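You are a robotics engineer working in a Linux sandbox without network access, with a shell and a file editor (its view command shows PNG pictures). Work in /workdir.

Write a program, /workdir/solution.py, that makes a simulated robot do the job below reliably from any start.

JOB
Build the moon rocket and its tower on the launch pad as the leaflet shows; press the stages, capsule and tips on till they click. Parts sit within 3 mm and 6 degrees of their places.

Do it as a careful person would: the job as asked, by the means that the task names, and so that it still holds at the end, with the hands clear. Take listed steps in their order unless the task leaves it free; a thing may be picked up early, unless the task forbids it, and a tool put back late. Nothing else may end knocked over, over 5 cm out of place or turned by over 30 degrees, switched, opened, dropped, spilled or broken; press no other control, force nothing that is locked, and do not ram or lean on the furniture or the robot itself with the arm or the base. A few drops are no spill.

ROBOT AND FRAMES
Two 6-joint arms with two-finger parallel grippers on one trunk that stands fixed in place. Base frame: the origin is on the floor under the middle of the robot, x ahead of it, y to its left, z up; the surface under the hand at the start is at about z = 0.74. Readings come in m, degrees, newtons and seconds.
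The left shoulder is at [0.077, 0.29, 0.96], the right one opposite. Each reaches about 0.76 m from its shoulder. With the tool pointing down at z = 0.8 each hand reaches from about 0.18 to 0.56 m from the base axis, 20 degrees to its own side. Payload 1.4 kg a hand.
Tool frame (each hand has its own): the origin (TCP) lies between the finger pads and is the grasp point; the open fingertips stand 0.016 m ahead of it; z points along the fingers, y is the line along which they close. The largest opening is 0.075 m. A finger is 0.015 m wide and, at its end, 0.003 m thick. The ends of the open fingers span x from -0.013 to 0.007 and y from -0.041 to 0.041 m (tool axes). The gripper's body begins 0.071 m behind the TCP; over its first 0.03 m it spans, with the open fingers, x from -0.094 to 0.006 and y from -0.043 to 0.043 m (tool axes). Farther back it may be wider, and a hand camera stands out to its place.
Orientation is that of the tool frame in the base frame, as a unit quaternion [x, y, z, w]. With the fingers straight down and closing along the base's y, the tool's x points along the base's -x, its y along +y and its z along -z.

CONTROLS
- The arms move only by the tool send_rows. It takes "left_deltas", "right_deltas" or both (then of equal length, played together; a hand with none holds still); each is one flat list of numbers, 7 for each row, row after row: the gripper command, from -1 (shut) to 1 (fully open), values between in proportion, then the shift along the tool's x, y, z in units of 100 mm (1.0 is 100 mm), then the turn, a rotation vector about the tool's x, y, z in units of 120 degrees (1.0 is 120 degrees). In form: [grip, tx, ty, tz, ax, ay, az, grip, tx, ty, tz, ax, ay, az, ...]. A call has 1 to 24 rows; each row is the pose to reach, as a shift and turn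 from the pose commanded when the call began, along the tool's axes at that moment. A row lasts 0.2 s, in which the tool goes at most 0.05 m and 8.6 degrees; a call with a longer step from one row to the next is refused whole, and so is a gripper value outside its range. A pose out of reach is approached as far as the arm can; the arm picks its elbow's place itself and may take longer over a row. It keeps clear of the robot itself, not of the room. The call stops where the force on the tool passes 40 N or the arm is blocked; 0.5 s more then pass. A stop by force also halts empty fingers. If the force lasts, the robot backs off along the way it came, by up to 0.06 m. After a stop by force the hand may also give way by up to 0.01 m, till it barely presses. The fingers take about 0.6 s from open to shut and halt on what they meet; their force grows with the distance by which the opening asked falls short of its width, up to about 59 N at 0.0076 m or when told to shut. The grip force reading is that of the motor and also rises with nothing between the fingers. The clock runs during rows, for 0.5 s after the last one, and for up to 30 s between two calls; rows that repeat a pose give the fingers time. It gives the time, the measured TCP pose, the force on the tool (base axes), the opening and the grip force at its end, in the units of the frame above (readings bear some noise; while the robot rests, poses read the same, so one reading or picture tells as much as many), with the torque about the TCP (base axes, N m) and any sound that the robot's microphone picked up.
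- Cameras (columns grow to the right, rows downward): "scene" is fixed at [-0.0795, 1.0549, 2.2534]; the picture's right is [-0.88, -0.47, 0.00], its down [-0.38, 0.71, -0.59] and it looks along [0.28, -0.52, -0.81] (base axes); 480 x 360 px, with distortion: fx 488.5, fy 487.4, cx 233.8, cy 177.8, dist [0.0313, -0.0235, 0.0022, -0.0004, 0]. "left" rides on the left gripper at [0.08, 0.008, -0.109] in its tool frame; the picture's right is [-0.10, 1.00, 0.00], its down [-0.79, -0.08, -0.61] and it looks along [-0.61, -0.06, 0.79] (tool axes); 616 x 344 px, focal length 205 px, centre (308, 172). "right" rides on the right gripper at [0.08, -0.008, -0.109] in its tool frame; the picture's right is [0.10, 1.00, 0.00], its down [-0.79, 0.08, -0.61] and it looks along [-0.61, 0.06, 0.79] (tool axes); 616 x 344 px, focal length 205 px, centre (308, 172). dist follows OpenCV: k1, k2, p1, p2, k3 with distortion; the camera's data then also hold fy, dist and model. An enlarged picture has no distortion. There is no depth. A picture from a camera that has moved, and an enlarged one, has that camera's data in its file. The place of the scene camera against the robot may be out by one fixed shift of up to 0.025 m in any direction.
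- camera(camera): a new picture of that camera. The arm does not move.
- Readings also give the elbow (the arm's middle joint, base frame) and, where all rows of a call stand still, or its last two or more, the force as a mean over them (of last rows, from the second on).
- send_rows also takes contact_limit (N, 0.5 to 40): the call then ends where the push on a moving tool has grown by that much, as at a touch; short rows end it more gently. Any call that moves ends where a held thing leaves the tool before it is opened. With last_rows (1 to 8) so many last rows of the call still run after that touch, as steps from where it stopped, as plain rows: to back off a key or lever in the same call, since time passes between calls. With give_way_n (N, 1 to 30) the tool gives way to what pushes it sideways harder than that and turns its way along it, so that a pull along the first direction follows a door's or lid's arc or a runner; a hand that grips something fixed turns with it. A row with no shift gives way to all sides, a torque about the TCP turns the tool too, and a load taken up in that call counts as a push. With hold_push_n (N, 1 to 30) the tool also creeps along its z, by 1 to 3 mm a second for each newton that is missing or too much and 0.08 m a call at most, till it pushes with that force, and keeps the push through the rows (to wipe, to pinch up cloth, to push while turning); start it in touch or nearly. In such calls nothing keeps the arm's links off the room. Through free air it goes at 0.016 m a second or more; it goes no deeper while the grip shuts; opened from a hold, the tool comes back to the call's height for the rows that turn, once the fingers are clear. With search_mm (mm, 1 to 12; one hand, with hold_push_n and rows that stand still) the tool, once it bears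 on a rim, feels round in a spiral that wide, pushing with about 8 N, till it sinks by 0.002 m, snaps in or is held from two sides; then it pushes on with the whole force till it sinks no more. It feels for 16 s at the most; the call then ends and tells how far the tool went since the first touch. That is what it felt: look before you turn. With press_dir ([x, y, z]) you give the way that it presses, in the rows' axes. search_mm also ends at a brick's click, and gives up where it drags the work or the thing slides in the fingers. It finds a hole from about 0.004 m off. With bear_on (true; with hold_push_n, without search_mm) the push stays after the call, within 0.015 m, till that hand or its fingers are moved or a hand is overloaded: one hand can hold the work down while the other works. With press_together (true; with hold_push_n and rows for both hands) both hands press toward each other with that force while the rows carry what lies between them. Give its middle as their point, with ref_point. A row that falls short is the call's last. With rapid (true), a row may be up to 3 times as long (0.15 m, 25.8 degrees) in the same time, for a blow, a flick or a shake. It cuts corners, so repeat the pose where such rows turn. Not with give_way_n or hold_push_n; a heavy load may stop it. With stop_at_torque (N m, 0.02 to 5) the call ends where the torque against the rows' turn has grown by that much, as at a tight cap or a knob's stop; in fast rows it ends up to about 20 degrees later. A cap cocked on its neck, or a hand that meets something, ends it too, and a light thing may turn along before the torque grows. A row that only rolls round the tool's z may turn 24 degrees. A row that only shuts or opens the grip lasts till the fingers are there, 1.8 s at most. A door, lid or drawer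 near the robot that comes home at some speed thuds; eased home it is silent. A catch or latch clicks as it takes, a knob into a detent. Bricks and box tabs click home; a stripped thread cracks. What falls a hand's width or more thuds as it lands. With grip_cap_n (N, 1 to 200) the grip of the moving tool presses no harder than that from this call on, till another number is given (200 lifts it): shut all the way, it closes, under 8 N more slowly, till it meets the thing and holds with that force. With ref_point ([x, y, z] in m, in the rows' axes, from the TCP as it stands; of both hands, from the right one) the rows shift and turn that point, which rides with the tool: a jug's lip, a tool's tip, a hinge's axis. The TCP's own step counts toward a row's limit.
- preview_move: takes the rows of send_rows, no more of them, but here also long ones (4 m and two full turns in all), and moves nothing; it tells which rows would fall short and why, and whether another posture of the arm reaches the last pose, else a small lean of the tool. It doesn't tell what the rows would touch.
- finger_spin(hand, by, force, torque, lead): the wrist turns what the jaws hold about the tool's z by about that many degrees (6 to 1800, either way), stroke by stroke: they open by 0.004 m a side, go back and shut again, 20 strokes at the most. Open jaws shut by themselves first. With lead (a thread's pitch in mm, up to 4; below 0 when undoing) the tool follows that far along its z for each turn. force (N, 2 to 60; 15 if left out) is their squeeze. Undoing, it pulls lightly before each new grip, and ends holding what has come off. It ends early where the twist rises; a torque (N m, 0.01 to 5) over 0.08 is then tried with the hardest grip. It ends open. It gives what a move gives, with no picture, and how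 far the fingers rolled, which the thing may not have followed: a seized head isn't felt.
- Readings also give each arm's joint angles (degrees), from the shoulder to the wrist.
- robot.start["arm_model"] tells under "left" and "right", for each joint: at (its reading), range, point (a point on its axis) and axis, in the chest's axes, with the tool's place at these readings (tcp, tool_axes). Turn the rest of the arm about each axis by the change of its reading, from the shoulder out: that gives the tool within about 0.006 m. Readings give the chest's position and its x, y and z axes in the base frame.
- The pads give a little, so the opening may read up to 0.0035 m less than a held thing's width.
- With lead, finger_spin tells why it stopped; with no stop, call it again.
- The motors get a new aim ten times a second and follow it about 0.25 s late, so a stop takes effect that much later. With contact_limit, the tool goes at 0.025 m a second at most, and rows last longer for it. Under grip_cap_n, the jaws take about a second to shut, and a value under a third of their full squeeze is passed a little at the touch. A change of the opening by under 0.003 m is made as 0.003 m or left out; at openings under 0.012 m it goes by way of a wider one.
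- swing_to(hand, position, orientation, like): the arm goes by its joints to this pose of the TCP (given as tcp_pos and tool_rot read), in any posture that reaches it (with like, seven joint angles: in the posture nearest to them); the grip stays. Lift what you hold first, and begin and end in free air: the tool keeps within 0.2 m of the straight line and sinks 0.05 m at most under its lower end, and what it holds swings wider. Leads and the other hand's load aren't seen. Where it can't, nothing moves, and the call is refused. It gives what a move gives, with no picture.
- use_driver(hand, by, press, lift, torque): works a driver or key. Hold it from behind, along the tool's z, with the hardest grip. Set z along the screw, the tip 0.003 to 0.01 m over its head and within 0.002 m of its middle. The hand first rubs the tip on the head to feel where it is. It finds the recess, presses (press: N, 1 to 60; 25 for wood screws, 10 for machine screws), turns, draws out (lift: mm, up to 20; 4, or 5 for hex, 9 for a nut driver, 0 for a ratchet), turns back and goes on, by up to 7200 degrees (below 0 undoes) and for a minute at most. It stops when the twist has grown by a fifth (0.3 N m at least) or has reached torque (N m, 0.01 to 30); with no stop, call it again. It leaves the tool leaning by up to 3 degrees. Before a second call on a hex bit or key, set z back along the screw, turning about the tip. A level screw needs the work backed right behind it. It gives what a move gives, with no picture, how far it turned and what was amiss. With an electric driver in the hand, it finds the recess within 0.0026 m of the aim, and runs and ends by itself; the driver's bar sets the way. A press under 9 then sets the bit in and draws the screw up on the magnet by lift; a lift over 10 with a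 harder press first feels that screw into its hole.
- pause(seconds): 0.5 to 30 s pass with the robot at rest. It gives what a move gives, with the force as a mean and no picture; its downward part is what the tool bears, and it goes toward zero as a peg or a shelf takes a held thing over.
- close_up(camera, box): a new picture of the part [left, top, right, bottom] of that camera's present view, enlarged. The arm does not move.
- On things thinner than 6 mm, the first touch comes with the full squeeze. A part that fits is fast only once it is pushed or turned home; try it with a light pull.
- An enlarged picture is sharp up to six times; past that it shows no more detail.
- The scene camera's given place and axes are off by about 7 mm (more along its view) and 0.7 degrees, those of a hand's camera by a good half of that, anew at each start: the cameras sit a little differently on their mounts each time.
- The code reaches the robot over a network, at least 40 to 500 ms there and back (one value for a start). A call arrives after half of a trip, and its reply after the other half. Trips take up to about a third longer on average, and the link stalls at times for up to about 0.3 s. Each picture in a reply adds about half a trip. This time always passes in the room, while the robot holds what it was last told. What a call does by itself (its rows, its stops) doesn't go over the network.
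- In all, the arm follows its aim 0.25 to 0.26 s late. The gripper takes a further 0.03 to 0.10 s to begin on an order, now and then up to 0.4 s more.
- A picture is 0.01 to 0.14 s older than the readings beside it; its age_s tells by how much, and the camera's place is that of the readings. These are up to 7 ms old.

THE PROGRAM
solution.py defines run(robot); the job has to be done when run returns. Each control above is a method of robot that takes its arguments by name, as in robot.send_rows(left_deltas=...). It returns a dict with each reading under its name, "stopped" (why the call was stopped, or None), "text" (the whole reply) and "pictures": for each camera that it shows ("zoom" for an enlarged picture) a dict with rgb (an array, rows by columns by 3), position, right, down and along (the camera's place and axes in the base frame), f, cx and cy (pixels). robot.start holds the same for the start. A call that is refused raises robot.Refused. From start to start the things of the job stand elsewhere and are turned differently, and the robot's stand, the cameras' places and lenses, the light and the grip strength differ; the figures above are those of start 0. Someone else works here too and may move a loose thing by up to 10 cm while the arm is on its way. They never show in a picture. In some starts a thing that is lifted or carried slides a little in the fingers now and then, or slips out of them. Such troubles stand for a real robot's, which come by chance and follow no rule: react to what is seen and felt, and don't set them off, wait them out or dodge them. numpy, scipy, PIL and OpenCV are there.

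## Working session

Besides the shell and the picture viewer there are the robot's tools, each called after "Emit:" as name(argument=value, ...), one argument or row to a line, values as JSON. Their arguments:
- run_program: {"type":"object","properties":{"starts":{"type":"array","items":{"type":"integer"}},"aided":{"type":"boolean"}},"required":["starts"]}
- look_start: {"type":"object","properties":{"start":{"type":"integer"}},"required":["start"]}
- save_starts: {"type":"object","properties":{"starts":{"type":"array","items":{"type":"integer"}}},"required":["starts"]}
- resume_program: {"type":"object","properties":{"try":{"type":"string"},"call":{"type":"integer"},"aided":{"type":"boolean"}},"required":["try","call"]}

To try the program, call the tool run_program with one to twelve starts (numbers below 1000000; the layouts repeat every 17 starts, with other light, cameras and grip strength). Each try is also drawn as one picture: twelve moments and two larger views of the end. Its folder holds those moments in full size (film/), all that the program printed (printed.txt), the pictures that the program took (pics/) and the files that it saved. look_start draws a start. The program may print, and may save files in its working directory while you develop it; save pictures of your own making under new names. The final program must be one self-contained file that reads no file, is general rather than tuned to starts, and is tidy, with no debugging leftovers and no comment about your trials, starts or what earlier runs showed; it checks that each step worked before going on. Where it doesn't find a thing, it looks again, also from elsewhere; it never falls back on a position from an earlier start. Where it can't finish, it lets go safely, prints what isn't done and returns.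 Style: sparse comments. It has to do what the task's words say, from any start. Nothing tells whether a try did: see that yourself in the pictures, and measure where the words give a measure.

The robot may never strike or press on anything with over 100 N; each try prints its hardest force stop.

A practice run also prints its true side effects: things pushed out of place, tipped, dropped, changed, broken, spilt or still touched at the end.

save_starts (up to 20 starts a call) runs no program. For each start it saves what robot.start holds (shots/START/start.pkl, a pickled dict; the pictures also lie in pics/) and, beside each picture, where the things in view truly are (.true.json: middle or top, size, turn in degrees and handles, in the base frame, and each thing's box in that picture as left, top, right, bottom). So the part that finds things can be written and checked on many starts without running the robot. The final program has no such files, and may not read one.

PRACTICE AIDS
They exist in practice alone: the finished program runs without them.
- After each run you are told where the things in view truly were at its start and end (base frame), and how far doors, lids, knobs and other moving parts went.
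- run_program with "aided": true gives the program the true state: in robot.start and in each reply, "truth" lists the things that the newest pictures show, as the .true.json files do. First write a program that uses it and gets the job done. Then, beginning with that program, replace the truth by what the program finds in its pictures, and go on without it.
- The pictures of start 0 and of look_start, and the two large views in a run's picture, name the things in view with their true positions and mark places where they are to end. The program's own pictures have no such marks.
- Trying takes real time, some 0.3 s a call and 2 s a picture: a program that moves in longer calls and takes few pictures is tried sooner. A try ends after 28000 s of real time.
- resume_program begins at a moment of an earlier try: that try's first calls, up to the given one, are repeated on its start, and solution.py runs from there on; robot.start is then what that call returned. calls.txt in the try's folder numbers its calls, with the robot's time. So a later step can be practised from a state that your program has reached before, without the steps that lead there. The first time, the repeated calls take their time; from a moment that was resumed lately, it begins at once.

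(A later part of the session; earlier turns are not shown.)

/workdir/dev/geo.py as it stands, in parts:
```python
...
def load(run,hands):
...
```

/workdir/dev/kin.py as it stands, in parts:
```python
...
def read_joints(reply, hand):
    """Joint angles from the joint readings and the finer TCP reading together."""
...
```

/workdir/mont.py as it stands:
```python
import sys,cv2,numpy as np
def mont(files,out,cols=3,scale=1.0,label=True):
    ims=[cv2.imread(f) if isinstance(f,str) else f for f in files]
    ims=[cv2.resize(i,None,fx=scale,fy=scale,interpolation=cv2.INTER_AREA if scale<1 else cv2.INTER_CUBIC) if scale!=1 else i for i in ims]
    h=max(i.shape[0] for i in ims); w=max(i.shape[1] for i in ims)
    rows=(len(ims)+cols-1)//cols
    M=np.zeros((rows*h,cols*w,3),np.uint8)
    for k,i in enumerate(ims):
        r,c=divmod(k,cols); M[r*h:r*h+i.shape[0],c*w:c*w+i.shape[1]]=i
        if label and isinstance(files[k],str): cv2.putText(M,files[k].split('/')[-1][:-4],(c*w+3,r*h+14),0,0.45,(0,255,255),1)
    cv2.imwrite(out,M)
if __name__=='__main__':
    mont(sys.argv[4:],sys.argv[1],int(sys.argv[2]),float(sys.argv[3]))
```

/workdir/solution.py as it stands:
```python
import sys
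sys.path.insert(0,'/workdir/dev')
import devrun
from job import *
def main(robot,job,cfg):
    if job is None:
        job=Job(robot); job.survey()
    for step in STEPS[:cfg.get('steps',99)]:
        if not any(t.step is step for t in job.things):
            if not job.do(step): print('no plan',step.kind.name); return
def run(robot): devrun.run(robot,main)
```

```bash
cd /workdir/runs; cut -c1-190 015_start11/trace.txt | head -130
```

```text
  63 PLAN t73 cpu18 tail unit [334.4 255.  748. ] left cost 1.1 w44 tilt -8->-8 seat H[-0.   1.8 43.8]
  64   go left [-11.   9. 127.  35.   4.  32.]
  65   cal n7 [ 0.5  0.1 -0.1  0.   0.   0. ]
  66   fit measure tail unit sc 0.64 n 232 d [-0.1 -0.3 -0.  -0.3 -0.2 -0.2] sd [0.1 0.1 0.3] true [1.7 0.2 0. ] y-133.0 t0
  67   line err [ 0.3  0.3  1.5  0.  -0.2 -0. ] F [0.4 0.7 1.6] w 63.9
  68   fit measure tail unit sc 0.62 n 231 d [0.3 0.  0.1 0.  0.  0. ] sd [0.1 0.1 0.2] true [ 1.5  0.2 -0. ] y-133.0 t0
  69   line err [ 0.6 -0.6  1.  -0.  -0.3 -0.3] F [ 0.2 -0.6 -0.1] w 63.9
  72   settle err [-0.1  0.2  0.4  0.1 -0.   0. ] F [-0.6  0.3  0.5] w 63.9
  73   grip 0.0 -> 43.0 f 52.5
  74   line err [-1.9  0.5 -1.3  0.   0.3 -0.1] F [-0.3 -0.1 -1.1] w 43.0
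  75   line err [-1.4  0.3 -0.7  0.3  0.3 -0.3] F [ 0.7 -0.5 -1.6] w 43.0
  76   fit check_hold tail unit sc 0.62 n 193 d [-0.1  0.  -0.2  0.1  0.1  0.1] sd [0.1 0.1 0.2] true [ 1.1 -0.2 -0.4] y-133.0 t0
  76 seat
  77   go left [-18.  45.  71.  54.  -1. -16.]
  78   cal n8 [-0.1 -0.   0.1  0.   0.  -0. ]
  78   fit sight_pad group sc 0.70 n 454 d [ 0.2 -0.   2.5 -0.  -0.1 -0. ] sd [0.1 0.1 0.2] 
  79   fit check_hold tail unit sc 0.59 n 193 d [ 0.1  0.  -0.1  0.  -0.1  0. ] sd [0.2 0.1 0.2] true [1.1 0.7 0.8] y-91.0 t0
  80   line err [ 0.4 -0.1  0.9  0.1 -0.2  0.1] F [ 1.6 -0.1  0.1] w 43.0
  81   fit check_hold tail unit sc 0.64 n 193 d [-0.1 -0.   0.1 -0.   0.1  0. ] sd [0.2 0.1 0.3] true [1.3 0.  0.6] y-91.0 t0
  81   fit seat launch pad sc 0.73 n 258 d [ 0.2  0.1  0.2  0.1 -0.   0.1] sd [0.1 0.1 0.2] true [ 1.5 -0.1 -1.2] y-91.0 t0
  82   line err [ 0.3  0.1  2.6 -0.1 -0.2 -0. ] F [-0.4  0.3  1. ] w 43.0
  83   push err [-0.5  0.3 -0.7  0.  -0.  -0. ] F [-1.1  0.6  1.2] w 43.0 [-0. -0. -4.]
  84   push err [-0.7  0.4 -1.7  0.1  0.1 -0. ] F [-0.4  0.3  6.5] w 43.0 [-0. -0. -8.]
  85   push err [ 0.2 -0.1  0.6 -0.  -0.1 -0. ] F [-0.8 -0.3  0.3] w 43.0 [-0. -0. -0.]
  86   grip 57.0 -> 56.8 f 0.1
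  87   line err [-0.7  1.1 -3.8  0.2  0.4 -0.1] F [-0.9  0.2 -0.2] w 56.8
  88   fit seat tail unit sc 0.60 n 205 d [ 0.6 -0.5  0.7 -0.2 -0.  -0.2] sd [0.2 0.1 0.3] true [1.4 0.1 0.2] y-91.0 t0
  88 PLAN t123 cpu18 fin [370.2 359.9 748. ] left cost 1.2 w4 tilt -8->-8 seat H[-0.   4.2 41.8]
  89   go left [ 11.  17. 116.  36.   1.  11.]
  90   cal n9 [-0.   0.1 -0.   0.   0.   0. ]
  91   fit measure fin sc 0.63 n 75 d [ 0.3 -0.1  0.1 -0.1 -0.3 -0.4] sd [0.3 0.2 0.6] true [ 1.5  0.2 -0.6] y-90.0 t0
  92   line err [ 1.5  0.5  1.9  0.3 -0.1 -0. ] F [0.2 0.  1. ] w 23.9
  93   fit measure fin sc 0.57 n 71 d [ 0.3 -0.2  0.  -0.1 -0.5 -0.1] sd [0.3 0.4 0.7] true [ 1.1  0.3 -0.6] y-90.0 t0
  94   line err [ 0.3  0.   0.5  0.2  0.1 -0.1] F [-1.3 -0.3  1.1] w 23.9
  95   settle err [ 0.6  0.1  0.3  0.2  0.  -0.1] F [ 0.4 -1.4  0.2] w 23.9
  96   grip 0.0 -> 3.0 f 53.2
  97   line err [-1.5 -0.4 -0.2 -0.1  0.3  0. ] F [ 0.8 -0.3 -0.9] w 3.0
  98   line err [-1.2 -0.2 -0.9  0.   0.4  0. ] F [ 1.6 -0.2 -0.3] w 3.0
  99   fit check_hold fin sc 0.64 n 64 d [-0.7 -0.1  1.   0.1  0.   0.3] sd [0.6 0.2 1.2] true [ 1.1  0.5 -1.6] y-90.0 t0
  99 seat
 100   go left [-17.  57.  46.  67.  -2. -15.]
 101   cal n10 [-0.5 -0.1 -0.1  0.   0.  -0. ]
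 101   fit sight_pad group sc 0.71 n 431 d [ 0.7 -0.3 -0.3 -0.2 -0.2 -0. ] sd [0.1 0.1 0.2] 
 102   fit check_hold fin sc 0.64 n 64 d [ 0.2  0.   0.2  0.2 -1.5 -0.1] sd [0.6 0.2 1.2] true [ 0.9  0.3 -1.4] y-91.0 t1
 103   line err [ 1.1 -0.5  2.9 -0.2 -0.5 -0. ] F [1.  0.1 0.3] w 3.0
 104   fit check_hold fin sc 0.67 n 64 d [-0.1 -0.   0.2 -0.2 -0.3 -0. ] sd [0.7 0.2 1.4] true [ 0.8  0.6 -1.5] y-91.0 t2
 104   fit seat tail unit sc 0.81 n 68 d [-0.3  0.2  0.   0.  -0.   0. ] sd [0.2 0.1 0.3] true [1.1 0.2 0.5] y-91.0 t0
 107   settle err [-0.9 -0.1  2.5 -0.  -0.2  0.2] F [-2.4  0.5 -0.2] w 3.0
 108   fit check_hold fin sc 0.65 n 64 d [-0.2 -0.   0.4 -0.3 -0.1  0.1] sd [0.6 0.2 1.4] true [ 1.2  0.4 -2.1] y-91.0 t2
 108   fit seat tail unit sc 0.82 n 69 d [ 0.1 -0.3  0.1  0.  -0.   0. ] sd [0.2 0.1 0.3] true [1.  0.4 0.4] y-91.0 t0
 111   settle err [-3.3  0.5 -5.   0.2  1.  -0.1] F [-2.6  0.3 -0.1] w 3.0
 112   fit check_hold fin sc 0.66 n 56 d [-0.  -0.   0.2 -0.  -0.2  0. ] sd [0.6 0.2 1.5] true [ 1.6  0.  -1.6] y-92.0 t3
 112   fit seat tail unit sc 0.81 n 69 d [-0.1  0.3 -0.2  0.   0.   0. ] sd [0.2 0.1 0.3] true [1.1 0.2 0.6] y-91.0 t0
 115   settle err [-0.3 -0.3 -0.6 -0.   0.  -0. ] F [-1.9  0.6 -0.4] w 3.0
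 116   fit check_hold fin sc 0.66 n 65 d [-0.1 -0.   0.2 -0.1 -0.1 -0.1] sd [0.6 0.2 1.4] true [ 1.6  0.6 -1.7] y-92.0 t3
 116   fit seat tail unit sc 0.81 n 69 d [ 0.2 -0.3  0.1  0.  -0.   0. ] sd [0.2 0.1 0.3] true [0.9 0.5 0.4] y-91.0 t0
 119   settle err [-1.5  1.1 -1.4  0.2  0.4  0.2] F [-3.9  1.5 -0.3] w 3.0
 120   line err [ 1.3 -0.3  4.6 -0.  -0.2 -0.2] F [-0.4  1.   0.8] w 3.0
 121   push err [ 0.8  0.   2.4 -0.  -0.2 -0.2] F [ 3.7 -1.3  6.6] w 3.0 [-0. -0. -4.]
 122   push err [ 0.6  0.1  1.3 -0.  -0.2 -0.1] F [ 1.6 -0.5  8.6] w 3.0 [-0. -0. -8.]
 123   push err [-0.4  0.2  1.7 -0.  -0.   0. ] F [-2.2  1.4 -0.7] w 3.0 [-0. -0. -0.]
 124   grip 17.0 -> 17.0 f 0.2
 125   line err [-1.1  0.6 -2.7  0.1  0.3 -0.1] F [-0.1  0.  -0.4] w 17.0
 126   fit seat fin sc 0.76 n 26 d [-0.3 -0.4 -0.2  0.4  1.2  0.4] sd [1.1 0.4 1.6] true [ 1.9  0.7 -2.1] y-92.0 t1
 126 PLAN t172 cpu20 fin [370.3 435.2 748. ] left cost 2.4 w4 tilt -8->-8 rest [380. -20. 748.] 0 H[-0.  -3.8 49.8]
 127   go left [ 23.  19. 111.  39.   3.  25.]
 128   cal n11 [ 0.  -0.  -0.2  0.  -0.  -0. ]
 129   fit measure fin sc 0.63 n 75 d [ 0.3  0.   0.1 -0.2 -0.5  0.5] sd [0.4 0.2 0.7] true [ 1.4 -0.2 -0.6] y-90.0 t0
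 130   line err [ 1.3  0.6  1.3  0.2  0.  -0.4] F [0.4 0.3 1.2] w 23.9
 131   fit measure fin sc 0.58 n 69 d [ 0.1 -0.6 -0.  -0.2 -0.2 -0.5] sd [0.4 0.4 0.7] true [ 1.2  0.4 -0.6] y-90.0 t0
 132   line err [ 0.1  1.3  1.2  0.2 -0.1 -0.1] F [ 0.4 -0.4  0.7] w 23.9
 133   settle err [ 0.1 -0.6 -0.3 -0.3 -0.2 -0.3] F [0.5 1.  1.2] w 23.9
 134   grip 0.0 -> 3.0 f 52.7
 135   line err [-1.3 -0.2 -0.6 -0.1  0.2 -0. ] F [ 0.2  0.6 -1.5] w 3.0
 136   line err [-1.6 -0.5 -1.1  0.   0.5 -0.1] F [-0.7 -1.1 -1.1] w 3.0
 137   fit check_hold fin sc 0.63 n 60 d [ 0.   0.1  0.5 -0.3 -0.3  0. ] sd [0.6 0.2 1.3] true [ 1.3 -0.3 -1. ] y-90.0 t1
 137 set_down
 138   go left [-47.  44.  72.  55.   6.  44.]
 139   cal n12 [ 0.2 -0.   0.3 -0.  -0.  -0. ]
 140   fit check_hold fin sc 0.71 n 59 d [ 0.   0.3  1.2 -1.   0.  -0.2] sd [0.2 0.6 1.3] true [ 2.1 -0.5 -1.9] y-180.0 t1
 141   line err [ 1.2  0.2  2.6 -0.1 -0.3  0.2] F [0.1 0.9 0.7] w 3.0
 143   settle err [ 0.4 -0.2  2.4 -0.1 -0.2  0.1] F [ 0.6 -0.5  6.1] w 3.0
 144   grip 17.0 -> 17.0 f 0.1
 145   line err [-1.5  0.9 -3.2  0.7  0.2 -0.1] F [-0.7  0.3 -1.9] w 17.0
 145 PLAN t204 cpu20 fin [380.6 -20.3 748. ] right cost 1.3 w4 tilt -45->-45 seat H[-0.  18.9 29.5]
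 146   go left [ 50. -20. 115.  50.  -0.   0.]
 147   go right [ 25.  26. 119.  12. -37. -59.]
 148   cal n7 [-0.4 -0.1 -0.  -0.  -0.   0. ]
 149   fit measure fin sc 0.71 n 98 d [ 0.4  1.8  0.   0.1 -0.1  0.5] sd [0.1 1.3 0.4] true [ 2.  -0.6  0.5] y-180.0 t0
 150   line err [-0.2 -1.3 -0.5 -0.   0.1 -0.4] F [-1.8 -0.5  0.9] w 23.7
 151   fit measure fin sc 0.71 n 93 d [-0.7 -0.2 -0.2 -0.1  0.1  0.1] sd [0.1 1.2 0.3] true [ 2.7 -0.4  0.7] y-180.0 t0
 152   line err [-0.9 -1.3  0.2  0.   0.3 -0.4] F [-1.7 -1.5  1. ] w 23.7
 153   settle err [ 0.1  0.1 -0.4 -0.  -0.  -0. ] F [-1.3  0.2  0.6] w 23.7
 154   grip 0.0 -> 3.0 f 52.8
 155   line err [-1.1 -0.8 -2.  -0.2  0.1 -0. ] F [ 0.   0.4 -1.8] w 3.0
 156   line err [-0.5 -0.4 -0.8 -0.2  0.1 -0.1] F [-1.3 -0.2 -0.4] w 3.0
 157   fit check_hold fin sc 0.70 n 29 d [-0.   0.4  0.4  0.1 -0.2  0.1] sd [0.3 1.6 1. ] true [ 2.  -1.2 -0.1] y-180.0 t0
 157 seat
 158   go right [59. 64. 41. 48. 40. 49.]
 159   cal n8 [-0.1  0.1  0.2  0.  -0.   0. ]
 159   fit sight_pad group sc 0.63 n 421 d [-0.9  0.3 -0.   0.1  0.2 -0. ] sd [0.2 0.1 0.2] 
 160   fit check_hold fin sc 0.79 n 28 d [-0.2  0.  -0.2  0.   0.2  0. ] sd [1.6 0.3 1. ] true [ 1.4 -0.2 -0.1] y89.0 t0
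 161   line err [-1.   0.8  1.5  0.2 -0.   0.2] F [-1.4 -0.1  0.2] w 3.0
 162   fit check_hold fin sc 0.80 n 29 d [-0.3  0.1 -0.1 -0.1  0.1 -0.1] sd [1.7 0.3 1.1] true [ 2.  -1.  -0.7] y88.0 t0
 162   fit seat tail unit sc 0.71 n 134 d [ 2.   0.7  0.1 -0.   0.   0.5] sd [0.7 0.1 0.2] true [-0.3 -0.5  0.4] y-92.0 t0
 165   settle err [ 0.2  0.6  0.8  0.2  0.  -0.1] F [0.6 0.3 0.5] w 3.0
 166   fit check_hold fin sc 0.79 n 29 d [-0.1  0.   0.  -0.1  0.   0. ] sd [1.7 0.3 1.1] true [ 1.7 -0.9  0.1] y89.0 t0
 166   fit seat tail unit sc 0.76 n 124 d [ 0.6  0.2  0.  -0.  -0.   0.4] sd [0.7 0.1 0.2] true [-0.8 -0.7  0.4] y-91.0 t0
 169   settle err [ 0.8  0.4  1.3 -0.  -0.2  0.1] F [-1.9 -1.7 -0.5] w 3.0
 170   fit check_hold fin sc 0.86 n 29 d [-0.1  0.   0.1 -0.1 -0.   0. ] sd [1.7 0.3 1.1] true [ 2.5 -0.7  0.5] y89.0 t1
 170   fit seat tail unit sc 0.72 n 133 d [-1.1 -0.1 -0.5  0.  -0.   0.2] sd [0.6 0.1 0.2] true [ 0.2 -0.5  0.9] y-91.0 t0
 173   settle err [-0.6  0.2 -0.7 -0.1  0.3 -0.1] F [-2.8 -4.7  0.3] w 3.0
 174   fit check_hold fin sc 0.83 n 28 d [-0.3  0.  -0.1 -0.1  0.1  0. ] sd [1.7 0.3 1.1] true [ 2.1 -0.2  1.3] y89.0 t0
 174   fit seat tail unit sc 0.63 n 119 d [-1.1 -0.2 -0.7  0.  -0.   0.5] sd [0.7 0.1 0.2] true [ 1.3 -0.3  1.6] y-90.0 t0
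 177   settle err [-0.1 -0.   0.9  0.   0.   0. ] F [0.2 0.6 0.3] w 3.0
 178   line err [ 0.6  0.7  8.3  0.2 -0.5 -0.1] F [ 0.9  2.4 -0.6] w 3.0
 179   push err [-1.6 -0.2  2.1 -0.1  0.3  0.1] F [-0.7 -1.6  3. ] w 3.0 [-0. -0. -4.]
 180   push err [-2.7 -0.5  0.5 -0.2  0.6  0.3] F [-0.4  0.5  8.1] w 3.0 [-0. -0. -8.]
 181   push err [ 1.4  0.7  2.4  0.2 -0.4 -0.2] F [ 0.1  2.6 -0.5] w 3.0 [-0. -0. -0.]
 182   grip 17.0 -> 17.0 f 0.0
 183   line err [ 0.2  1.2 -1.9  0.1  0.3  0.1] F [1.8 4.2 0. ] w 17.0
 184   fit seat fin sc 0.76 n 68 d [ 0.1  1.3  0.6 -0.1 -0.7 -0.7] sd [1.3 0.3 0.4] true [ 0.5 -0.9 -1.1] y90.0 t1
 184 PLAN t261 cpu21 booster pair [555.1 307.2 748. ] left cost 1.2 w25 tilt -30->-30 seat H[ -0.   13.1 104.7]
 185   go right [-11. -26. 120.  55.   1.   0.]
 186   go left [ 7. 44. 63. 62. 29. 73.]
 187   cal n13 [-0.1  0.2 -0.1  0.   0.   0. ]
 188   fit measure booster pair sc 0.62 n 231 d [ 0.4 -0.6  0.3 -0.   0.  -0.3] sd [0.2 0.4 0.4] true [ 1.5  0.4 -0.8] y23.0 t0
 189   line err [ 1.5 -0.1  3.4 -0.  -0.5  0.2] F [0.5 1.3 1.2] w 45.1
 190   fit measure booster pair sc 0.69 n 228 d [-0.5  1.4 -0.8  0.4  0.3  0. ] sd [0.2 0.5 0.3] true [ 2.  -0.9 -0. ] y23.0 t0
 191   line err [ 0.2  1.6 -0.3  0.3 -0.3  0.3] F [-1.1  0.2  0. ] w 45.1
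```

View /workdir/runs/015_start11/film.png

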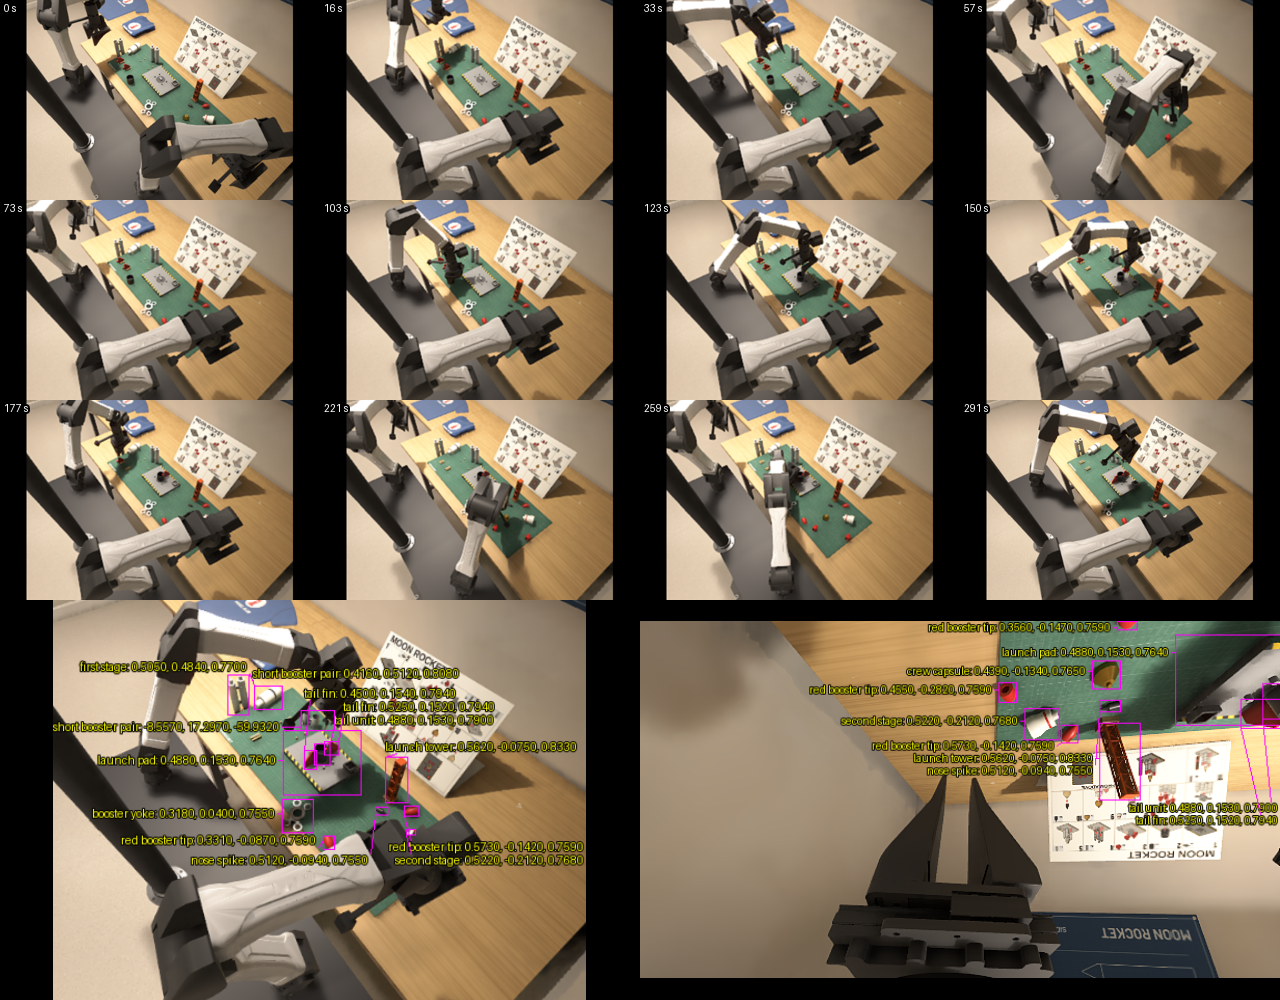

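```bash
cd /workdir/runs; cut -c1-190 015_start11/trace.txt | sed -n 131,146p; echo; cut -c1-170 015_start4/trace.txt | grep -v ' cal \| go ' | sed -n 14,100p
```

```text
 194   settle err [ 0.1 -0.1 -0.7  0.   0.2  0.1] F [-2.3 -1.3  0.4] w 45.1
 195   grip 0.0 -> 21.2 f 53.0
 196   line err [-2.2  1.1 -6.1 -0.   0.8  0.2] F [ 0.1 -0.2 -1.8] w 21.2
 197   line err [-1.6 -1.2 -5.7  0.1  0.8 -0.1] F [ 0.2  0.  -0.1] w 21.2
 198   fit check_hold booster pair sc 0.20 n 224 d [ 0.2  0.3  0.1  1.4  0.5 -0.2] sd [0.3 0.6 0.4] true [-131.9  193.1  -52.9] y89.0 t0
 198 seat
 199   go left [-25.  26.  84.  37. -11. -20.]
 200   cal n14 [-0.  0. -0.  0.  0. -0.]
 200   fit sight_pad group sc 0.69 n 377 d [-0.3 -0.2  0.3  0.1  0.   0.1] sd [0.4 0.2 0.5] 
 201   fit check_hold booster pair sc 0.18 n 225 d [ 0.1  0.1  1.1  0.2 -1.3  0. ] sd [0.5 0.2 0.4] true [-71.7 393.3 -94.9] y89.0 t0
 201 SETBACK the booster pair has slipped
Traceback (most recent call last):
  File "/workdir/dev/devrun.py", line 80, in run
    try: main(SPY,job,CFG)
         ~~~~^^^^^^^^^^^^^
  File "solution.py", line 10, in main

  81   line err [ 1.8  0.6  2.4  0.1 -0.6  0.1] F [-0.8  0.2  1. ] w 43.1
  82   fit check_hold tail unit sc 0.72 n 186 d [ 0.1  0.1  0.1 -0.  -0.1  0.1] sd [0.1 0.2 0.2] true [6.6 1.7 0.1] y-12.0 t1
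  82   fit seat launch pad sc 0.75 n 259 d [ 0.3  0.3 -0.2  0.2  0.  -0. ] sd [0.1 0.2 0.2] true [ 7.3  1.2 -0.9] y-12.0 t0
  85   settle err [ 0.6  0.1 -0.6  0.  -0.1 -0.1] F [ 1.4 -1.2 -0.5] w 43.1
  86   fit check_hold tail unit sc 0.72 n 186 d [-0.  0.  0.  0.  0.  0.] sd [0.1 0.2 0.2] true [6.8 1.1 0.3] y-12.0 t0
  86   fit seat launch pad sc 0.73 n 257 d [ 0.4  0.6  0.3 -0.  -0.   0.1] sd [0.1 0.2 0.2] true [ 6.9  0.6 -1.2] y-12.0 t0
  87   line err [-0.1 -0.7  2.5 -0.1 -0.   0.1] F [-0.2  0.4  0.4] w 43.1
  88   push err [-0.6 -0.2 -0.5 -0.   0.1 -0.1] F [ 0.5 -0.5  2.3] w 43.1 [-0. -0. -4.]
  89   push err [-1.  -0.  -1.3  0.   0.2 -0.1] F [0.6 0.3 6.8] w 43.1 [-0. -0. -8.]
  90   push err [ 0.2 -0.3  0.8 -0.1 -0.1 -0. ] F [-1.4 -0.4 -0.1] w 43.1 [-0. -0. -0.]
  91   grip 57.1 -> 57.1 f 0.0
  92   line err [-1.8  0.7 -3.4  0.4  0.4  0.1] F [ 0.4 -0.8 -0.8] w 57.1
  93   fit seat tail unit sc 0.72 n 208 d [ 0.7  0.3  0.3  0.1 -0.1 -0.2] sd [0.1 0.3 0.3] true [6.1 0.6 0.1] y-12.0 t0
  93 PLAN t128 cpu13 fin [370.1 250.6 748. ] left cost 1.3 w4 tilt 7->7 seat H[ 0.   6.4 47. ]
  96   fit measure fin sc 0.66 n 74 d [ 0.4 -0.5  0.2 -0.1  0.1 -0.5] sd [0.2 0.1 0.7] true [ 5.6  0.9 -0.7] y-90.0 t0
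  97   line err [ 1.2  0.5  1.1 -0.1 -0.6 -0.2] F [-0.6 -0.5  1.3] w 24.1
  98   fit measure fin sc 0.67 n 78 d [-0.2 -0.1  0.2 -0.   0.3  0.8] sd [0.2 0.1 0.6] true [ 5.7  1.  -0.9] y-90.0 t0
  99   line err [ 1.2 -0.6  2.  -0.2 -0.6  0. ] F [ 0.  -0.1  0.5] w 24.1
 102   settle err [ 1.2 -0.4  1.  -0.1 -0.4  0.1] F [ 1.3 -0.1 -0.9] w 24.1
 103   grip 0.0 -> 2.9 f 56.7
 104   line err [-1.2  0.9 -0.7  0.2 -0.  -0.1] F [-1.6  0.8 -0.5] w 2.9
 105   line err [-1.9  0.7 -1.1  0.   0.2 -0. ] F [ 0.6  0.2 -1.2] w 2.9
 106   fit check_hold fin sc 0.69 n 61 d [ 0.3  0.3 -0.1 -0.2  0.2 -0.3] sd [0.3 0.2 1.2] true [ 6.3  1.  -0.3] y-90.0 t1
 106 seat
 108   fit sight_pad group sc 0.82 n 461 d [-0.8 -0.4 -0.3 -0.2 -0.  -0.2] sd [0.1 0.1 0.2] 
 109   fit check_hold fin sc 0.67 n 62 d [ 0.1  0.1 -1.1 -0.7  0.   0. ] sd [0.2 0.3 1.3] true [6.6 1.1 1.9] y-12.0 t1
 110   line err [ 1.5  0.1  2.9 -0.1 -0.4 -0. ] F [ 0.1  0.1 -0.1] w 2.9
 111   fit check_hold fin sc 0.69 n 62 d [ 0.   0.1 -0.4 -0.2  0.1 -0.1] sd [0.2 0.3 1.4] true [6.3 1.6 1.4] y-12.0 t1
 111   fit seat tail unit sc 0.83 n 59 d [ 0.5 -0.3  0.1  0.   0.  -0. ] sd [0.2 0.2 0.4] true [6.4 1.2 0.3] y-12.0 t0
 114   settle err [-0.8  1.  -1.8  0.3  0.1 -0.2] F [ 0.4 -0.4 -0.6] w 2.9
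 115   fit check_hold fin sc 0.66 n 62 d [ 0.   0.  -0.3 -0.1 -0.1  0.1] sd [0.2 0.3 1.4] true [6.3 0.9 2. ] y-12.0 t2
 115   fit seat tail unit sc 0.80 n 61 d [ 0.6  0.3  0.1 -0.   0.  -0. ] sd [0.2 0.2 0.4] true [5.8 0.9 0.2] y-11.0 t0
 118   settle err [-1.9  0.6 -0.5  0.2  0.5 -0.1] F [ 0.  -1.5  0.9] w 2.9
 119   fit check_hold fin sc 0.68 n 62 d [ 0.  -0.  -0.2 -0.2  0.  -0. ] sd [0.2 0.3 1.4] true [5.9 1.1 2.4] y-12.0 t2
 119   fit seat tail unit sc 0.81 n 60 d [-0.2 -0.1  0.   0.  -0.   0. ] sd [0.2 0.2 0.4] true [6.  1.  0.1] y-11.0 t0
 122   settle err [-0.4  0.1 -0.4  0.4 -0.1 -0.1] F [ 0.9  0.7 -0.8] w 2.9
 123   fit check_hold fin sc 0.69 n 62 d [ 0.   0.1 -0.3 -0.1  0.  -0.1] sd [0.2 0.3 1.4] true [6.4 0.5 1.4] y-12.0 t2
 123   fit seat tail unit sc 0.76 n 61 d [-0.4  0.1  0.1 -0.  -0.   0. ] sd [0.2 0.2 0.4] true [6.4 0.8 0. ] y-11.0 t0
 124   line err [ 1.2 -1.8 26.2 -1.8  0.1  0.3] F [-1.2  3.4 12.8] w 2.9
 125   push err [ 1.3 -1.9 25.9 -1.9 -0.1  0.1] F [ 0.3  3.5 14.7] w 2.9 [-0. -0. -4.]
 126   push err [ 1.  -1.7 24.8 -1.8 -0.   0. ] F [-0.1  4.3 18.6] w 2.9 [-0. -0. -8.]
 127   push err [-0.2 -0.1  2.6 -0.3  0.   0. ] F [-0.6  0.9  0.6] w 2.9 [-0. -0. -0.]
 128   grip 16.9 -> 16.9 f 0.0
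 129   line err [-1.3  0.4 -1.   0.3  0.1 -0.1] F [-0.4 -0.2 -1.3] w 16.9
 130   fit seat fin sc 0.24 n 67 d [-1.3 -1.2 -0.7 -1.   0.3 -1.4] sd [0.3 0.5 1.6] true [ 40.9  71.7 -62.3] y-96.0 t101
 130 PLAN t180 cpu14 fin [370.3 324.8 748. ] left cost 1.2 w4 tilt -8->-8 seat H[-0.   4.2 41.8]
 133   fit measure fin sc 0.68 n 75 d [ 0.7  0.1 -0.1 -0.1 -0.3  0.6] sd [0.3 0.2 0.6] true [ 5.   1.1 -0.4] y-90.0 t0
 134   line err [ 1.2  0.2  1.1  0.2 -0.2  0. ] F [0.7 0.8 1.2] w 23.9
 135   fit measure fin sc 0.66 n 68 d [ 0.1 -0.3 -0.1 -0.3 -0.1 -0.6] sd [0.3 0.3 0.7] true [ 4.9  1.5 -0.3] y-90.0 t0
 136   line err [ 1.6  0.8  1.5  0.3 -0.2 -0. ] F [-0.4  0.1  0.9] w 23.9
 139   settle err [ 0.3  0.   2.2  0.  -0.1 -0.2] F [ 2.6 -0.5 -0.6] w 23.9
 140   grip 0.0 -> 2.9 f 57.1
 141   line err [-1.9 -0.1 -1.   0.   0.2 -0.1] F [ 0.1  0.8 -1. ] w 2.9
 142   line err [-1.5 -0.4 -1.2 -0.   0.3  0.2] F [ 1.  -0.5 -0.5] w 2.9
 143   fit check_hold fin sc 0.59 n 65 d [ 0.1  0.2 -0.3 -0.3  0.2 -0.3] sd [0.5 0.2 1.3] true [4.6 0.5 1. ] y-90.0 t1
 143 seat
 146   fit sight_pad group sc 0.70 n 427 d [0.1 0.1 0.1 0.3 0.  0. ] sd [0.1 0.1 0.3] 
 147   fit check_hold fin sc 0.70 n 65 d [ 0.   0.2  1.  -1.4  0.3 -0.2] sd [0.2 0.5 1.2] true [ 7.5  1.6 -0.7] y168.0 t1
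 148   line err [ 0.6 -0.3  2.5 -0.5 -0.1 -0.1] F [ 0.1 -0.9  0.7] w 2.9
 149   fit check_hold fin sc 0.73 n 64 d [ 0.   0.2  0.4 -0.3  0.1 -0.1] sd [0.3 0.6 1.4] true [ 7.7  1.4 -1.2] y168.0 t1
 149   fit seat tail unit sc 0.84 n 71 d [ 0.1 -0.2 -0.1  0.  -0.  -0. ] sd [0.1 0.2 0.3] true [ 7.2  1.1 -0. ] y-12.0 t0
 152   settle err [ 0.4 -0.  -3.1  0.1  0.1  0.3] F [ 2.  -1.9  0.8] w 2.9
 153   fit check_hold fin sc 0.70 n 64 d [ 0.1  0.1  0.2 -0.  -0.  -0. ] sd [0.3 0.6 1.4] true [ 6.7  0.2 -1.5] y168.0 t2
 153   fit seat tail unit sc 0.86 n 68 d [ 0.1  0.9  0.2 -0.  -0.  -0. ] sd [0.1 0.2 0.3] true [ 6.   0.3 -0.2] y-14.0 t0
 156   settle err [ 0.6 -0.4  1.5 -0.1 -0.1  0.2] F [ 1.8 -1.3  0.2] w 2.9
 157   fit check_hold fin sc 0.72 n 64 d [-0.  0.  0. -0.  0.  0.] sd [0.3 0.6 1.4] true [ 7.4  0.8 -1. ] y168.0 t2
 157   fit seat tail unit sc 0.87 n 68 d [ 0.  -0.3  0.1  0.  -0.  -0. ] sd [0.1 0.2 0.3] true [ 7.   0.6 -0.3] y-12.0 t0
 160   settle err [ 1.4 -1.5  4.9 -0.2 -0.3  0.3] F [ 2.2 -0.9 -0.5] w 2.9
 161   fit check_hold fin sc 0.73 n 64 d [-0.   0.   0.2 -0.2  0.  -0. ] sd [0.3 0.6 1.4] true [ 6.5  1.2 -1.7] y168.0 t2
 161   fit seat tail unit sc 0.87 n 67 d [ 0.2 -0.6  0.1  0.   0.   0. ] sd [0.1 0.2 0.3] true [ 6.8  1.2 -0.3] y-11.0 t0
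 164   settle err [ 1.7 -1.2  0.  -0.3 -0.3  0.1] F [ 2.5 -3.1  0.5] w 2.9
 165   line err [ 2.6 -3.9 29.  -0.9 -1.8 -0. ] F [-0.9 -1.1 11.3] w 2.9
 166   push err [ 2.7 -3.7 28.6 -0.9 -1.8 -0. ] F [-0.5 -1.9 14.4] w 2.9 [-0. -0. -4.]
 167   push err [ 2.8 -3.8 27.8 -1.  -2.  -0. ] F [-0.7 -1.2 16.9] w 2.9 [-0. -0. -8.]
 168   push err [ 0.2  1.1  3.   0.2 -0.2  0.1] F [-2.1  1.2 -0.8] w 2.9 [-0. -0. -0.]
 169   grip 16.9 -> 16.9 f 0.0
 170   line err [-2.1  1.5 -3.2  0.3  0.5 -0. ] F [-0.4  0.8 -1.4] w 16.9
 171   fit seat fin sc 0.21 n 69 d [-1.5  0.6 -0.2 -0.5  1.2  0.7] sd [0.3 0.7 1.3] true [-29.3 -66.3 -73.3] y-173.0 t90
 171 PLAN t236 cpu15 booster pair [314.1 198.9 748.2] right cost 1.1 w25 tilt -22->-23 seat H[ -0.   20.2 105.2]
 175   fit measure booster pair sc 0.78 n 228 d [-0.1  0.9 -0.5  0.3 -0.   0. ] sd [0.1 0.5 0.5] true [ 7.1 -0.  -0.2] y174.0 t0
 176   line err [-0.  -0.3  4.1  0.2 -0.2 -0.2] F [-0.7 -1.3  0.6] w 44.9
 177   fit measure booster pair sc 0.76 n 231 d [ 0.   0.4 -1.  -0.1  0.   0.4] sd [0.1 0.5 0.3] true [ 7.  -0.4  0.8] y174.0 t0
 178   line err [ 0.8 -2.3  1.5  0.   0.2 -0.1] F [-1.7 -2.7 -0.4] w 44.9
 181   settle err [-1.  -2.6 -2.9 -0.6  0.3 -0.2] F [ 1.6  3.4 -1.9] w 44.9
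 182   grip 0.0 -> 18.2 f 57.5
 183   grip 35.0 -> 35.1 f 0.1
 184   line err [-0.4 -1.4 -5.2 -0.9  0.3  0.1] F [-0.2  0.1  0.2] w 35.1
```

```bash
cd /workdir/runs; for r in 005_start4 006_start4 007_start7 009_start9 010_start4 011_start1; do echo "== $r"; head -c 1300 $r/solution.py; ls $r; done
```

```text
== 005_start4
import sys
sys.path.insert(0,'/workdir/dev')
from rob import *
def run(robot):
    R=Rob(robot)
    rng=np.random.default_rng(1)
    th={t['name']:t for t in R.truth}
    tw=np.array(th['launch tower']['centre'])
    R.swing('right',pose(DOWN,[0.25,-0.5,1.05]))
    for h in ('left','right'):
        R.swing(h,pose(DOWN,[0.3,0.3*SIDE[h],1.02]))
        k=0
        while k<30:
            q=rng.uniform(rad([-60,-30,30,-40,-40,-110]),rad([60,70,140,85,40,110]))
            if not high(h,q): continue
            q0=ik(h,R.cmd[h])
            if not all(high(h,q0+(q-q0)*a,0.925) for a in np.linspace(0,1,12)[1:]): continue
            C=fk(h,q)@R.X[h]
            if C[2,3]>1.12: continue
            G=np.stack(np.meshgrid(np.linspace(tw[0]-0.26,tw[0]+0.03,12),np.linspace(tw[1]-0.22,tw[1]+0.55,30),[MAT_Z]),-1).reshape(-1,3)
            uv=R.pix(h,G,C); d=np.linalg.norm(G-C[:3,3],axis=1)
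            ok=(uv[:,0]>20)&(uv[:,0]<596)&(uv[:,1]>10)&(uv[:,1]<150)&((C[2,3]-MAT_Z)/d>0.6)
            if ok.sum()<70: continue
            R.joints(h,q); k+=1
            if R.r['stopped']: R.swing(h,R.T(h))
            c=np.average(uv[ok],axis=0,weights=d[ok]**-4)
            R.rec('look',h=h,pics=[R.pic(h,[c[0]-70,80],2.2),R.pic(h,[c[0]+120,80],2.2)])
        R.swing(h,pose(DOWN,[0.25,0.55*SIDE[h],1.film
film.png
pics
printed.txt
solution.py
== 006_start4
import sys
sys.path.insert(0,'/workdir/dev')
from rob import *
def run(robot):
    R=Rob(robot)
    rng=np.random.default_rng(1)
    th={t['name']:t for t in R.truth}
    tw=np.array(th['launch tower']['centre'])
    R.joints('right',rad([-50,0,85,70,0,0]))
    for h in ('left','right'):
        R.joints(h,rad([0,10,85,75,0,0]))
        k=0
        while k<30:
            q=rng.uniform(rad([-60,-30,30,-40,-40,-110]),rad([60,70,140,85,40,110]))
            if not high(h,q): continue
            q0=ik(h,R.cmd[h])
            if not all(high(h,q0+(q-q0)*a,0.925) for a in np.linspace(0,1,12)[1:]): continue
            C=fk(h,q)@R.X[h]
            if C[2,3]>1.12: continue
            G=np.stack(np.meshgrid(np.linspace(tw[0]-0.26,tw[0]+0.03,12),np.linspace(tw[1]-0.22,tw[1]+0.55,30),[MAT_Z]),-1).reshape(-1,3)
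            uv=R.pix(h,G,C); d=np.linalg.norm(G-C[:3,3],axis=1)
            ok=(uv[:,0]>20)&(uv[:,0]<596)&(uv[:,1]>10)&(uv[:,1]<150)&((C[2,3]-MAT_Z)/d>0.6)
            if ok.sum()<70: continue
            R.joints(h,q); k+=1
            if R.r['stopped']: R.swing(h,R.T(h))
            c=np.average(uv[ok],axis=0,weights=d[ok]**-4)
            R.rec('look',h=h,pics=[R.pic(h,[c[0]-70,80],2.2),R.pic(h,[c[0]+120,80],2.2)])
        R.joints(h,rad([50*SIDE[h],0,85,70,0,0]))
    R.save()
calls.txt
film
film.png
log.pkl
pics
printed.txt
solution.py
== 007_start7
import sys
sys.path.insert(0,'/workdir/dev')
from rob import *
def run(robot):
    R=Rob(robot)
    rng=np.random.default_rng(1)
    truth=R.truth
    tw=np.array([t for t in truth if t['name']=='launch tower'][0]['centre'])
    G=np.stack(np.meshgrid(np.linspace(tw[0]-0.26,tw[0]+0.03,12),np.linspace(tw[1]-0.22,tw[1]+0.55,30),[MAT_Z]),-1).reshape(-1,3)
    def gridpic(h):
        C=R.T(h)@R.X[h]; uv=R.pix(h,G,C); d=norm(G-C[:3,3],axis=1)
        ok=(uv[:,0]>20)&(uv[:,0]<596)&(uv[:,1]>10)&(uv[:,1]<150)
        if ok.sum()<3: return R.pic(h,[308,100],1.7)
        return R.pic(h,np.average(uv[ok],axis=0,weights=d[ok]**-5),1.8)
    def goto(h,q):
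        q0=ik(h,R.cmd[h]); a=np.linspace(0,1,16)[1:,None]
        for k in range(300):
            via=None if k==0 else np.r_[(q0[0]+q[0])/2,rad([10,85,50]),0,(q0[5]+q[5])/2]+rng.normal(size=6)*0.35
            path=q0+(q-q0)*a if via is None else np.vstack([q0+(via-q0)*a,via+(q-via)*a])
            if (joint_room(path)>0.03).all() and free(h,fk(h,path),truth,tw,0.018).all():
                if via is not None: R.joints(h,via)
                R.joints(h,q); return True
        return False
    R.joints('right',rad([-60,0,85,70,0,0]))
    done=set()
    for h in ('left','right'):
        R.joints(h,rad([0,10,85,75,0,0]))
        for t in sorcalls.txt
film
film.png
log.pkl
pics
printed.txt
solution.py
== 009_start9
import sys
sys.path.insert(0,'/workdir/dev')
from rob import *
def run(robot):
    R=Rob(robot); rng=np.random.default_rng(1)
    truth=R.truth
    tw=np.array([t for t in truth if t['name']=='launch tower'][0]['centre'])
    G=np.stack(np.meshgrid(np.linspace(tw[0]-0.26,tw[0]+0.03,12),np.linspace(tw[1]-0.22,tw[1]+0.55,30),[MAT_Z]),-1).reshape(-1,3)
    def gridpic(h):
        C=R.T(h)@R.X[h]; uv=R.pix(h,G,C); d=norm(G-C[:3,3],axis=1)
        ok=(uv[:,0]>20)&(uv[:,0]<596)&(uv[:,1]>10)&(uv[:,1]<150)
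        if ok.sum()<3: return R.pic(h,[308,100],1.7)
        return R.pic(h,np.average(uv[ok],axis=0,weights=d[ok]**-5),1.8)
    cal={}
    R.joints('right',PARK['right'])
    cal['left']=calibrate(R,'left')
    R.joints('left',PARK['left'])
    cal['right']=calibrate(R,'right')
    h='right'; done=set()
    for t in sorted(truth,key=lambda t:t['centre'][1]):
        P=np.array(t['centre']); nm=t['name']
        if P[1]>0.1 or nm in done: continue
        big=max(t['size'])>0.09
        T,q,dirn,d=viewpoints(R,h,P,30000,rng,(0.2,0.3) if big else (0.13,0.25),(10,90))
        ok=free(h,T,truth,tw,0.032); T,q,dirn,d=T[ok],q[ok],dirn[ok],d[ok]
        got=[]
        for k in range(5):
            if len(q)==0: break
            sc=dirn[:,2]*2.5 if not got else np.min([norm(dirn-g,axis=1) fcalls.txt
film
film.png
log.pkl
pics
printed.txt
solution.py
== 010_start4
import sys
sys.path.insert(0,'/workdir/dev')
from rob import *
def run(robot):
    R=Rob(robot)
    R.joints('right',PARK['right'])
    R.joints('left',PARK['left'])
    for h in BASE:
        for g in (1,0.0,-1):
            R.rows(h,[R.cmd[h]]*4,grip=g)
            w=R.r[h+'_width']
            pics=[R.pic(h,[308,230],1.6)]+[R.pic(h,R.pix(h,apply(R.T(h),[0,s*w/2,0.0])),4) for s in (-1,1)]
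            R.rec('fing',h=h,pics=pics)
        R.rows(h,[R.cmd[h]]*4,grip=1)
    h='left'
    for q0 in (rad([-15,25,75,35,0,0]),rad([-15,-5,115,45,20,60])):
        R.joints(h,q0); R.rec('s',k=-1)
        amp=rad([0.08,0.2,0.12,0.14,0.12,0.12]); q=q0.copy()
        for k,(n,sg) in enumerate(((13,1),(16,-1),(14,1))):
            for i in range(n):
                q=q+amp*sg; R.rows(h,[fk(h,q)]); R.rec('s',k=k)
            R.r=robot.pause(seconds=1); R.rec('p'); R.r=robot.pause(seconds=4); R.rec('p')
    R.save()
calls.txt
film
film.png
log.pkl
pics
printed.txt
solution.py
== 011_start1
import sys
sys.path.insert(0,'/workdir/dev')
from rob import *
def run(robot):
    R=Rob(robot)
    R.joints('left',PARK['left'])
    h='right'; cal=calibrate(R,h); R.rec('cal',cal=cal)
    R.rows(h,[R.cmd[h]]*2,grip=-1)
    def goal(T):
        q=ik(h,T)
        for _ in range(3): q=ik(h,inv(cal.bend(q,np.zeros(6)))@T)
        return q
    def snap(tag,**k): R.rec(tag,pics=[R.pic(h,[308,75],2.2)],**k)
    T=pose(DOWN,[0.37,-0.16,0.86])@turn(2,rad(-60)); R.joints(h,goal(shift(z=0.1)@T)); R.joints(h,goal(T))
    q=ik(h,R.cmd[h]); amp=rad([0.13,0.25,0.16,0.2,0.2,0.2])
    for n,sg in ((7,1),(10,-1),(10,1)):
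        for i in range(n):
            q=q+amp*sg; R.rows(h,[fk(h,q)]); snap('s')
    for tilt,yaw in ((0,-60),(30,70)):
        T=shift(0.37,-0.16,0.748+0.02)@turn(2,rad(25))@turn(1,-rad(tilt))@pose(DOWN)@turn(2,rad(yaw))
        R.joints(h,goal(shift(z=0.06)@T)); R.line(h,fk(h,goal(T)),0.01); C=R.cmd[h]; snap('f',d=0,tilt=tilt)
        for d in np.arange(0.004,0.06,0.005):
            R.rows(h,[shift(z=-d)@C]*4); snap('f',d=d,tilt=tilt)
            if R.r['stopped'] or norm(R.r[h+'_mean force'] if h+'_mean force' in R.r else R.r[h+'_contact_force'])>28: break
        R.line(h,shift(z=0.05)@C,0.01)
    R.save()
calls.txt
film
film.png
log.pkl
pics
printed.txt
solution.py
```

```bash
cd /workdir/dev; python3 - <<'E'
from tools import *
L=pickle.load(open('../runs/010_start4/log.pkl','rb'))
L=[x for x in L if x['tag'] in 'sp'][:50]
q0=read_joints(L[0]['r'],'left')
for x in L:
    q=read_joints(x['r'],'left'); a=ik('left',x['cmd']['left'])
    print(x['tag'],deg(q-q0),deg(a-q))
E
```

```text
s [0. 0. 0. 0. 0. 0.] [-0.13  0.47 -0.59 -0.49  0.01  0.39]
s [-0.02  0.01  0.01 -0.46  0.11  0.28] [-0.03  0.66 -0.49  0.11  0.01  0.23]
s [ 0.11  0.28 -0.02 -0.41  0.29  0.29] [-0.08  0.59 -0.33  0.2  -0.04  0.34]
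s [ 0.09  0.77 -0.23 -0.02  0.21  0.39] [ 0.02  0.3  -0.   -0.05  0.16  0.36]
s [ 0.17  0.79 -0.21 -0.11  0.42  0.49] [0.02 0.48 0.1  0.18 0.07 0.38]
s [ 0.13  0.87 -0.17 -0.16  0.32  0.7 ] [0.14 0.6  0.18 0.37 0.29 0.29]
s [ 0.2   0.96 -0.08 -0.08  0.59  0.89] [0.15 0.71 0.21 0.43 0.14 0.22]
s [0.25 1.07 0.42 0.12 0.74 1.1 ] [ 0.18  0.8  -0.17  0.37  0.11  0.13]
s [0.3  1.34 0.39 0.41 0.72 1.08] [ 0.22  0.73 -0.02  0.23  0.25  0.27]
s [0.29 1.63 0.4  0.42 0.7  1.08] [0.3  0.64 0.09 0.36 0.39 0.38]
s [0.43 1.7  0.42 0.41 1.   1.4 ] [0.24 0.77 0.19 0.5  0.21 0.19]
s [0.48 2.29 0.48 1.19 0.91 1.38] [ 0.27  0.38  0.24 -0.14  0.41  0.33]
s [0.48 2.27 0.52 1.12 0.91 1.38] [0.35 0.6  0.33 0.08 0.54 0.45]
s [0.58 2.48 0.54 1.44 1.11 1.67] [ 0.33  0.59  0.43 -0.11  0.46  0.28]
p [0.59 2.49 0.55 1.44 1.11 1.67] [ 0.32  0.58  0.42 -0.11  0.46  0.28]
p [0.63 2.55 0.59 1.4  1.13 1.68] [ 0.28  0.52  0.38 -0.07  0.44  0.27]
s [0.66 2.57 0.57 1.57 1.21 1.6 ] [ 0.17  0.3   0.28 -0.38  0.24  0.23]
s [0.65 2.59 0.52 1.62 1.13 1.59] [ 0.11  0.08  0.21 -0.56  0.2   0.11]
s [0.58 2.59 0.56 1.45 1.09 1.6 ] [ 0.09 -0.11  0.05 -0.54  0.12 -0.01]
s [0.55 2.62 0.44 1.5  1.12 1.58] [ 0.04 -0.35  0.05 -0.73 -0.03 -0.11]
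s [0.54 2.58 0.21 0.71 1.12 1.59] [-0.03 -0.51  0.16 -0.08 -0.15 -0.24]
s [0.47 2.58 0.19 0.8  1.   1.51] [-0.04 -0.71  0.06 -0.3  -0.15 -0.28]
s [0.38 2.52 0.08 0.51 0.91 1.39] [-0.03 -0.85  0.05 -0.16 -0.18 -0.28]
s [0.39 2.55 0.01 0.53 0.91 1.29] [-0.12 -1.08  0.   -0.31 -0.3  -0.3 ]
s [ 0.34  2.18 -0.09 -0.19  0.8   1.18] [-0.15 -0.9  -0.02  0.26 -0.31 -0.31]
s [ 0.36  2.2  -0.12 -0.02  0.82  1.19] [-0.24 -1.13 -0.11 -0.05 -0.45 -0.44]
s [ 0.35  2.16 -0.34  0.07  0.7   0.99] [-0.32 -1.29 -0.01 -0.28 -0.45 -0.36]
s [ 0.3   1.69 -0.27 -0.46  0.5   0.91] [-0.35 -1.02 -0.2   0.11 -0.37 -0.4 ]
s [ 0.11  1.68 -0.64 -0.13  0.39  0.8 ] [-0.24 -1.2   0.05 -0.36 -0.38 -0.41]
s [ 0.1   1.53 -0.67 -0.15  0.3   0.7 ] [-0.3  -1.26 -0.04 -0.48 -0.41 -0.43]
s [-0.11  1.2  -0.71 -0.42 -0.1   0.38] [-0.17 -1.13 -0.12 -0.35 -0.13 -0.23]
s [-0.07  0.71 -0.73 -0.8   0.02  0.39] [-0.3  -0.84 -0.22 -0.11 -0.37 -0.36]
p [-0.14  0.68 -0.71 -0.81 -0.1   0.39] [-0.23 -0.8  -0.24 -0.1  -0.26 -0.36]
p [-0.16  0.64 -0.72 -0.81 -0.09  0.38] [-0.2  -0.77 -0.23 -0.1  -0.26 -0.35]
s [-0.11  0.64 -0.72 -0.79  0.    0.38] [-0.17 -0.57 -0.11  0.02 -0.23 -0.23]
s [-0.    0.67 -0.65 -0.45 -0.    0.4 ] [-0.21 -0.4  -0.06 -0.18 -0.11 -0.13]
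s [-0.07  0.69 -0.6  -0.5   0.03  0.4 ] [-0.06 -0.22  0.    0.02 -0.02 -0.01]
s [-0.01  0.69 -0.36 -0.77 -0.    0.4 ] [-0.04 -0.02 -0.11  0.42  0.13  0.11]
s [ 0.    0.71 -0.31 -0.32  0.01  0.4 ] [ 0.03  0.16 -0.04  0.12  0.24  0.23]
s [ 0.16  0.72 -0.3  -0.32  0.21  0.59] [-0.05  0.35  0.07  0.25  0.16  0.16]
s [ 0.16  0.85 -0.09  0.22  0.23  0.68] [ 0.03  0.43 -0.03 -0.15  0.26  0.19]
s [ 0.14  0.85 -0.08  0.13  0.22  0.71] [0.13 0.62 0.09 0.09 0.39 0.28]
s [0.18 1.06 0.06 0.27 0.31 0.89] [0.17 0.61 0.07 0.08 0.42 0.22]
s [0.15 1.01 0.4  0.09 0.32 0.88] [ 0.29  0.86 -0.15  0.4   0.53  0.35]
s [0.21 1.19 0.61 0.12 0.6  1.  ] [ 0.3   0.88 -0.24  0.52  0.37  0.35]
s [0.23 1.58 0.61 0.21 0.7  1.18] [ 0.37  0.69 -0.12  0.56  0.39  0.29]
s [0.26 1.8  0.7  0.49 0.71 1.18] [ 0.42  0.67 -0.09  0.42  0.5   0.41]
s [0.36 1.85 0.7  0.61 0.92 1.46] [0.39 0.82 0.03 0.44 0.41 0.25]
p [0.38 1.9  0.7  0.6  0.92 1.47] [0.37 0.78 0.02 0.45 0.41 0.24]
p [0.44 1.9  0.75 0.63 1.02 1.47] [ 0.31  0.77 -0.02  0.42  0.31  0.23]
```

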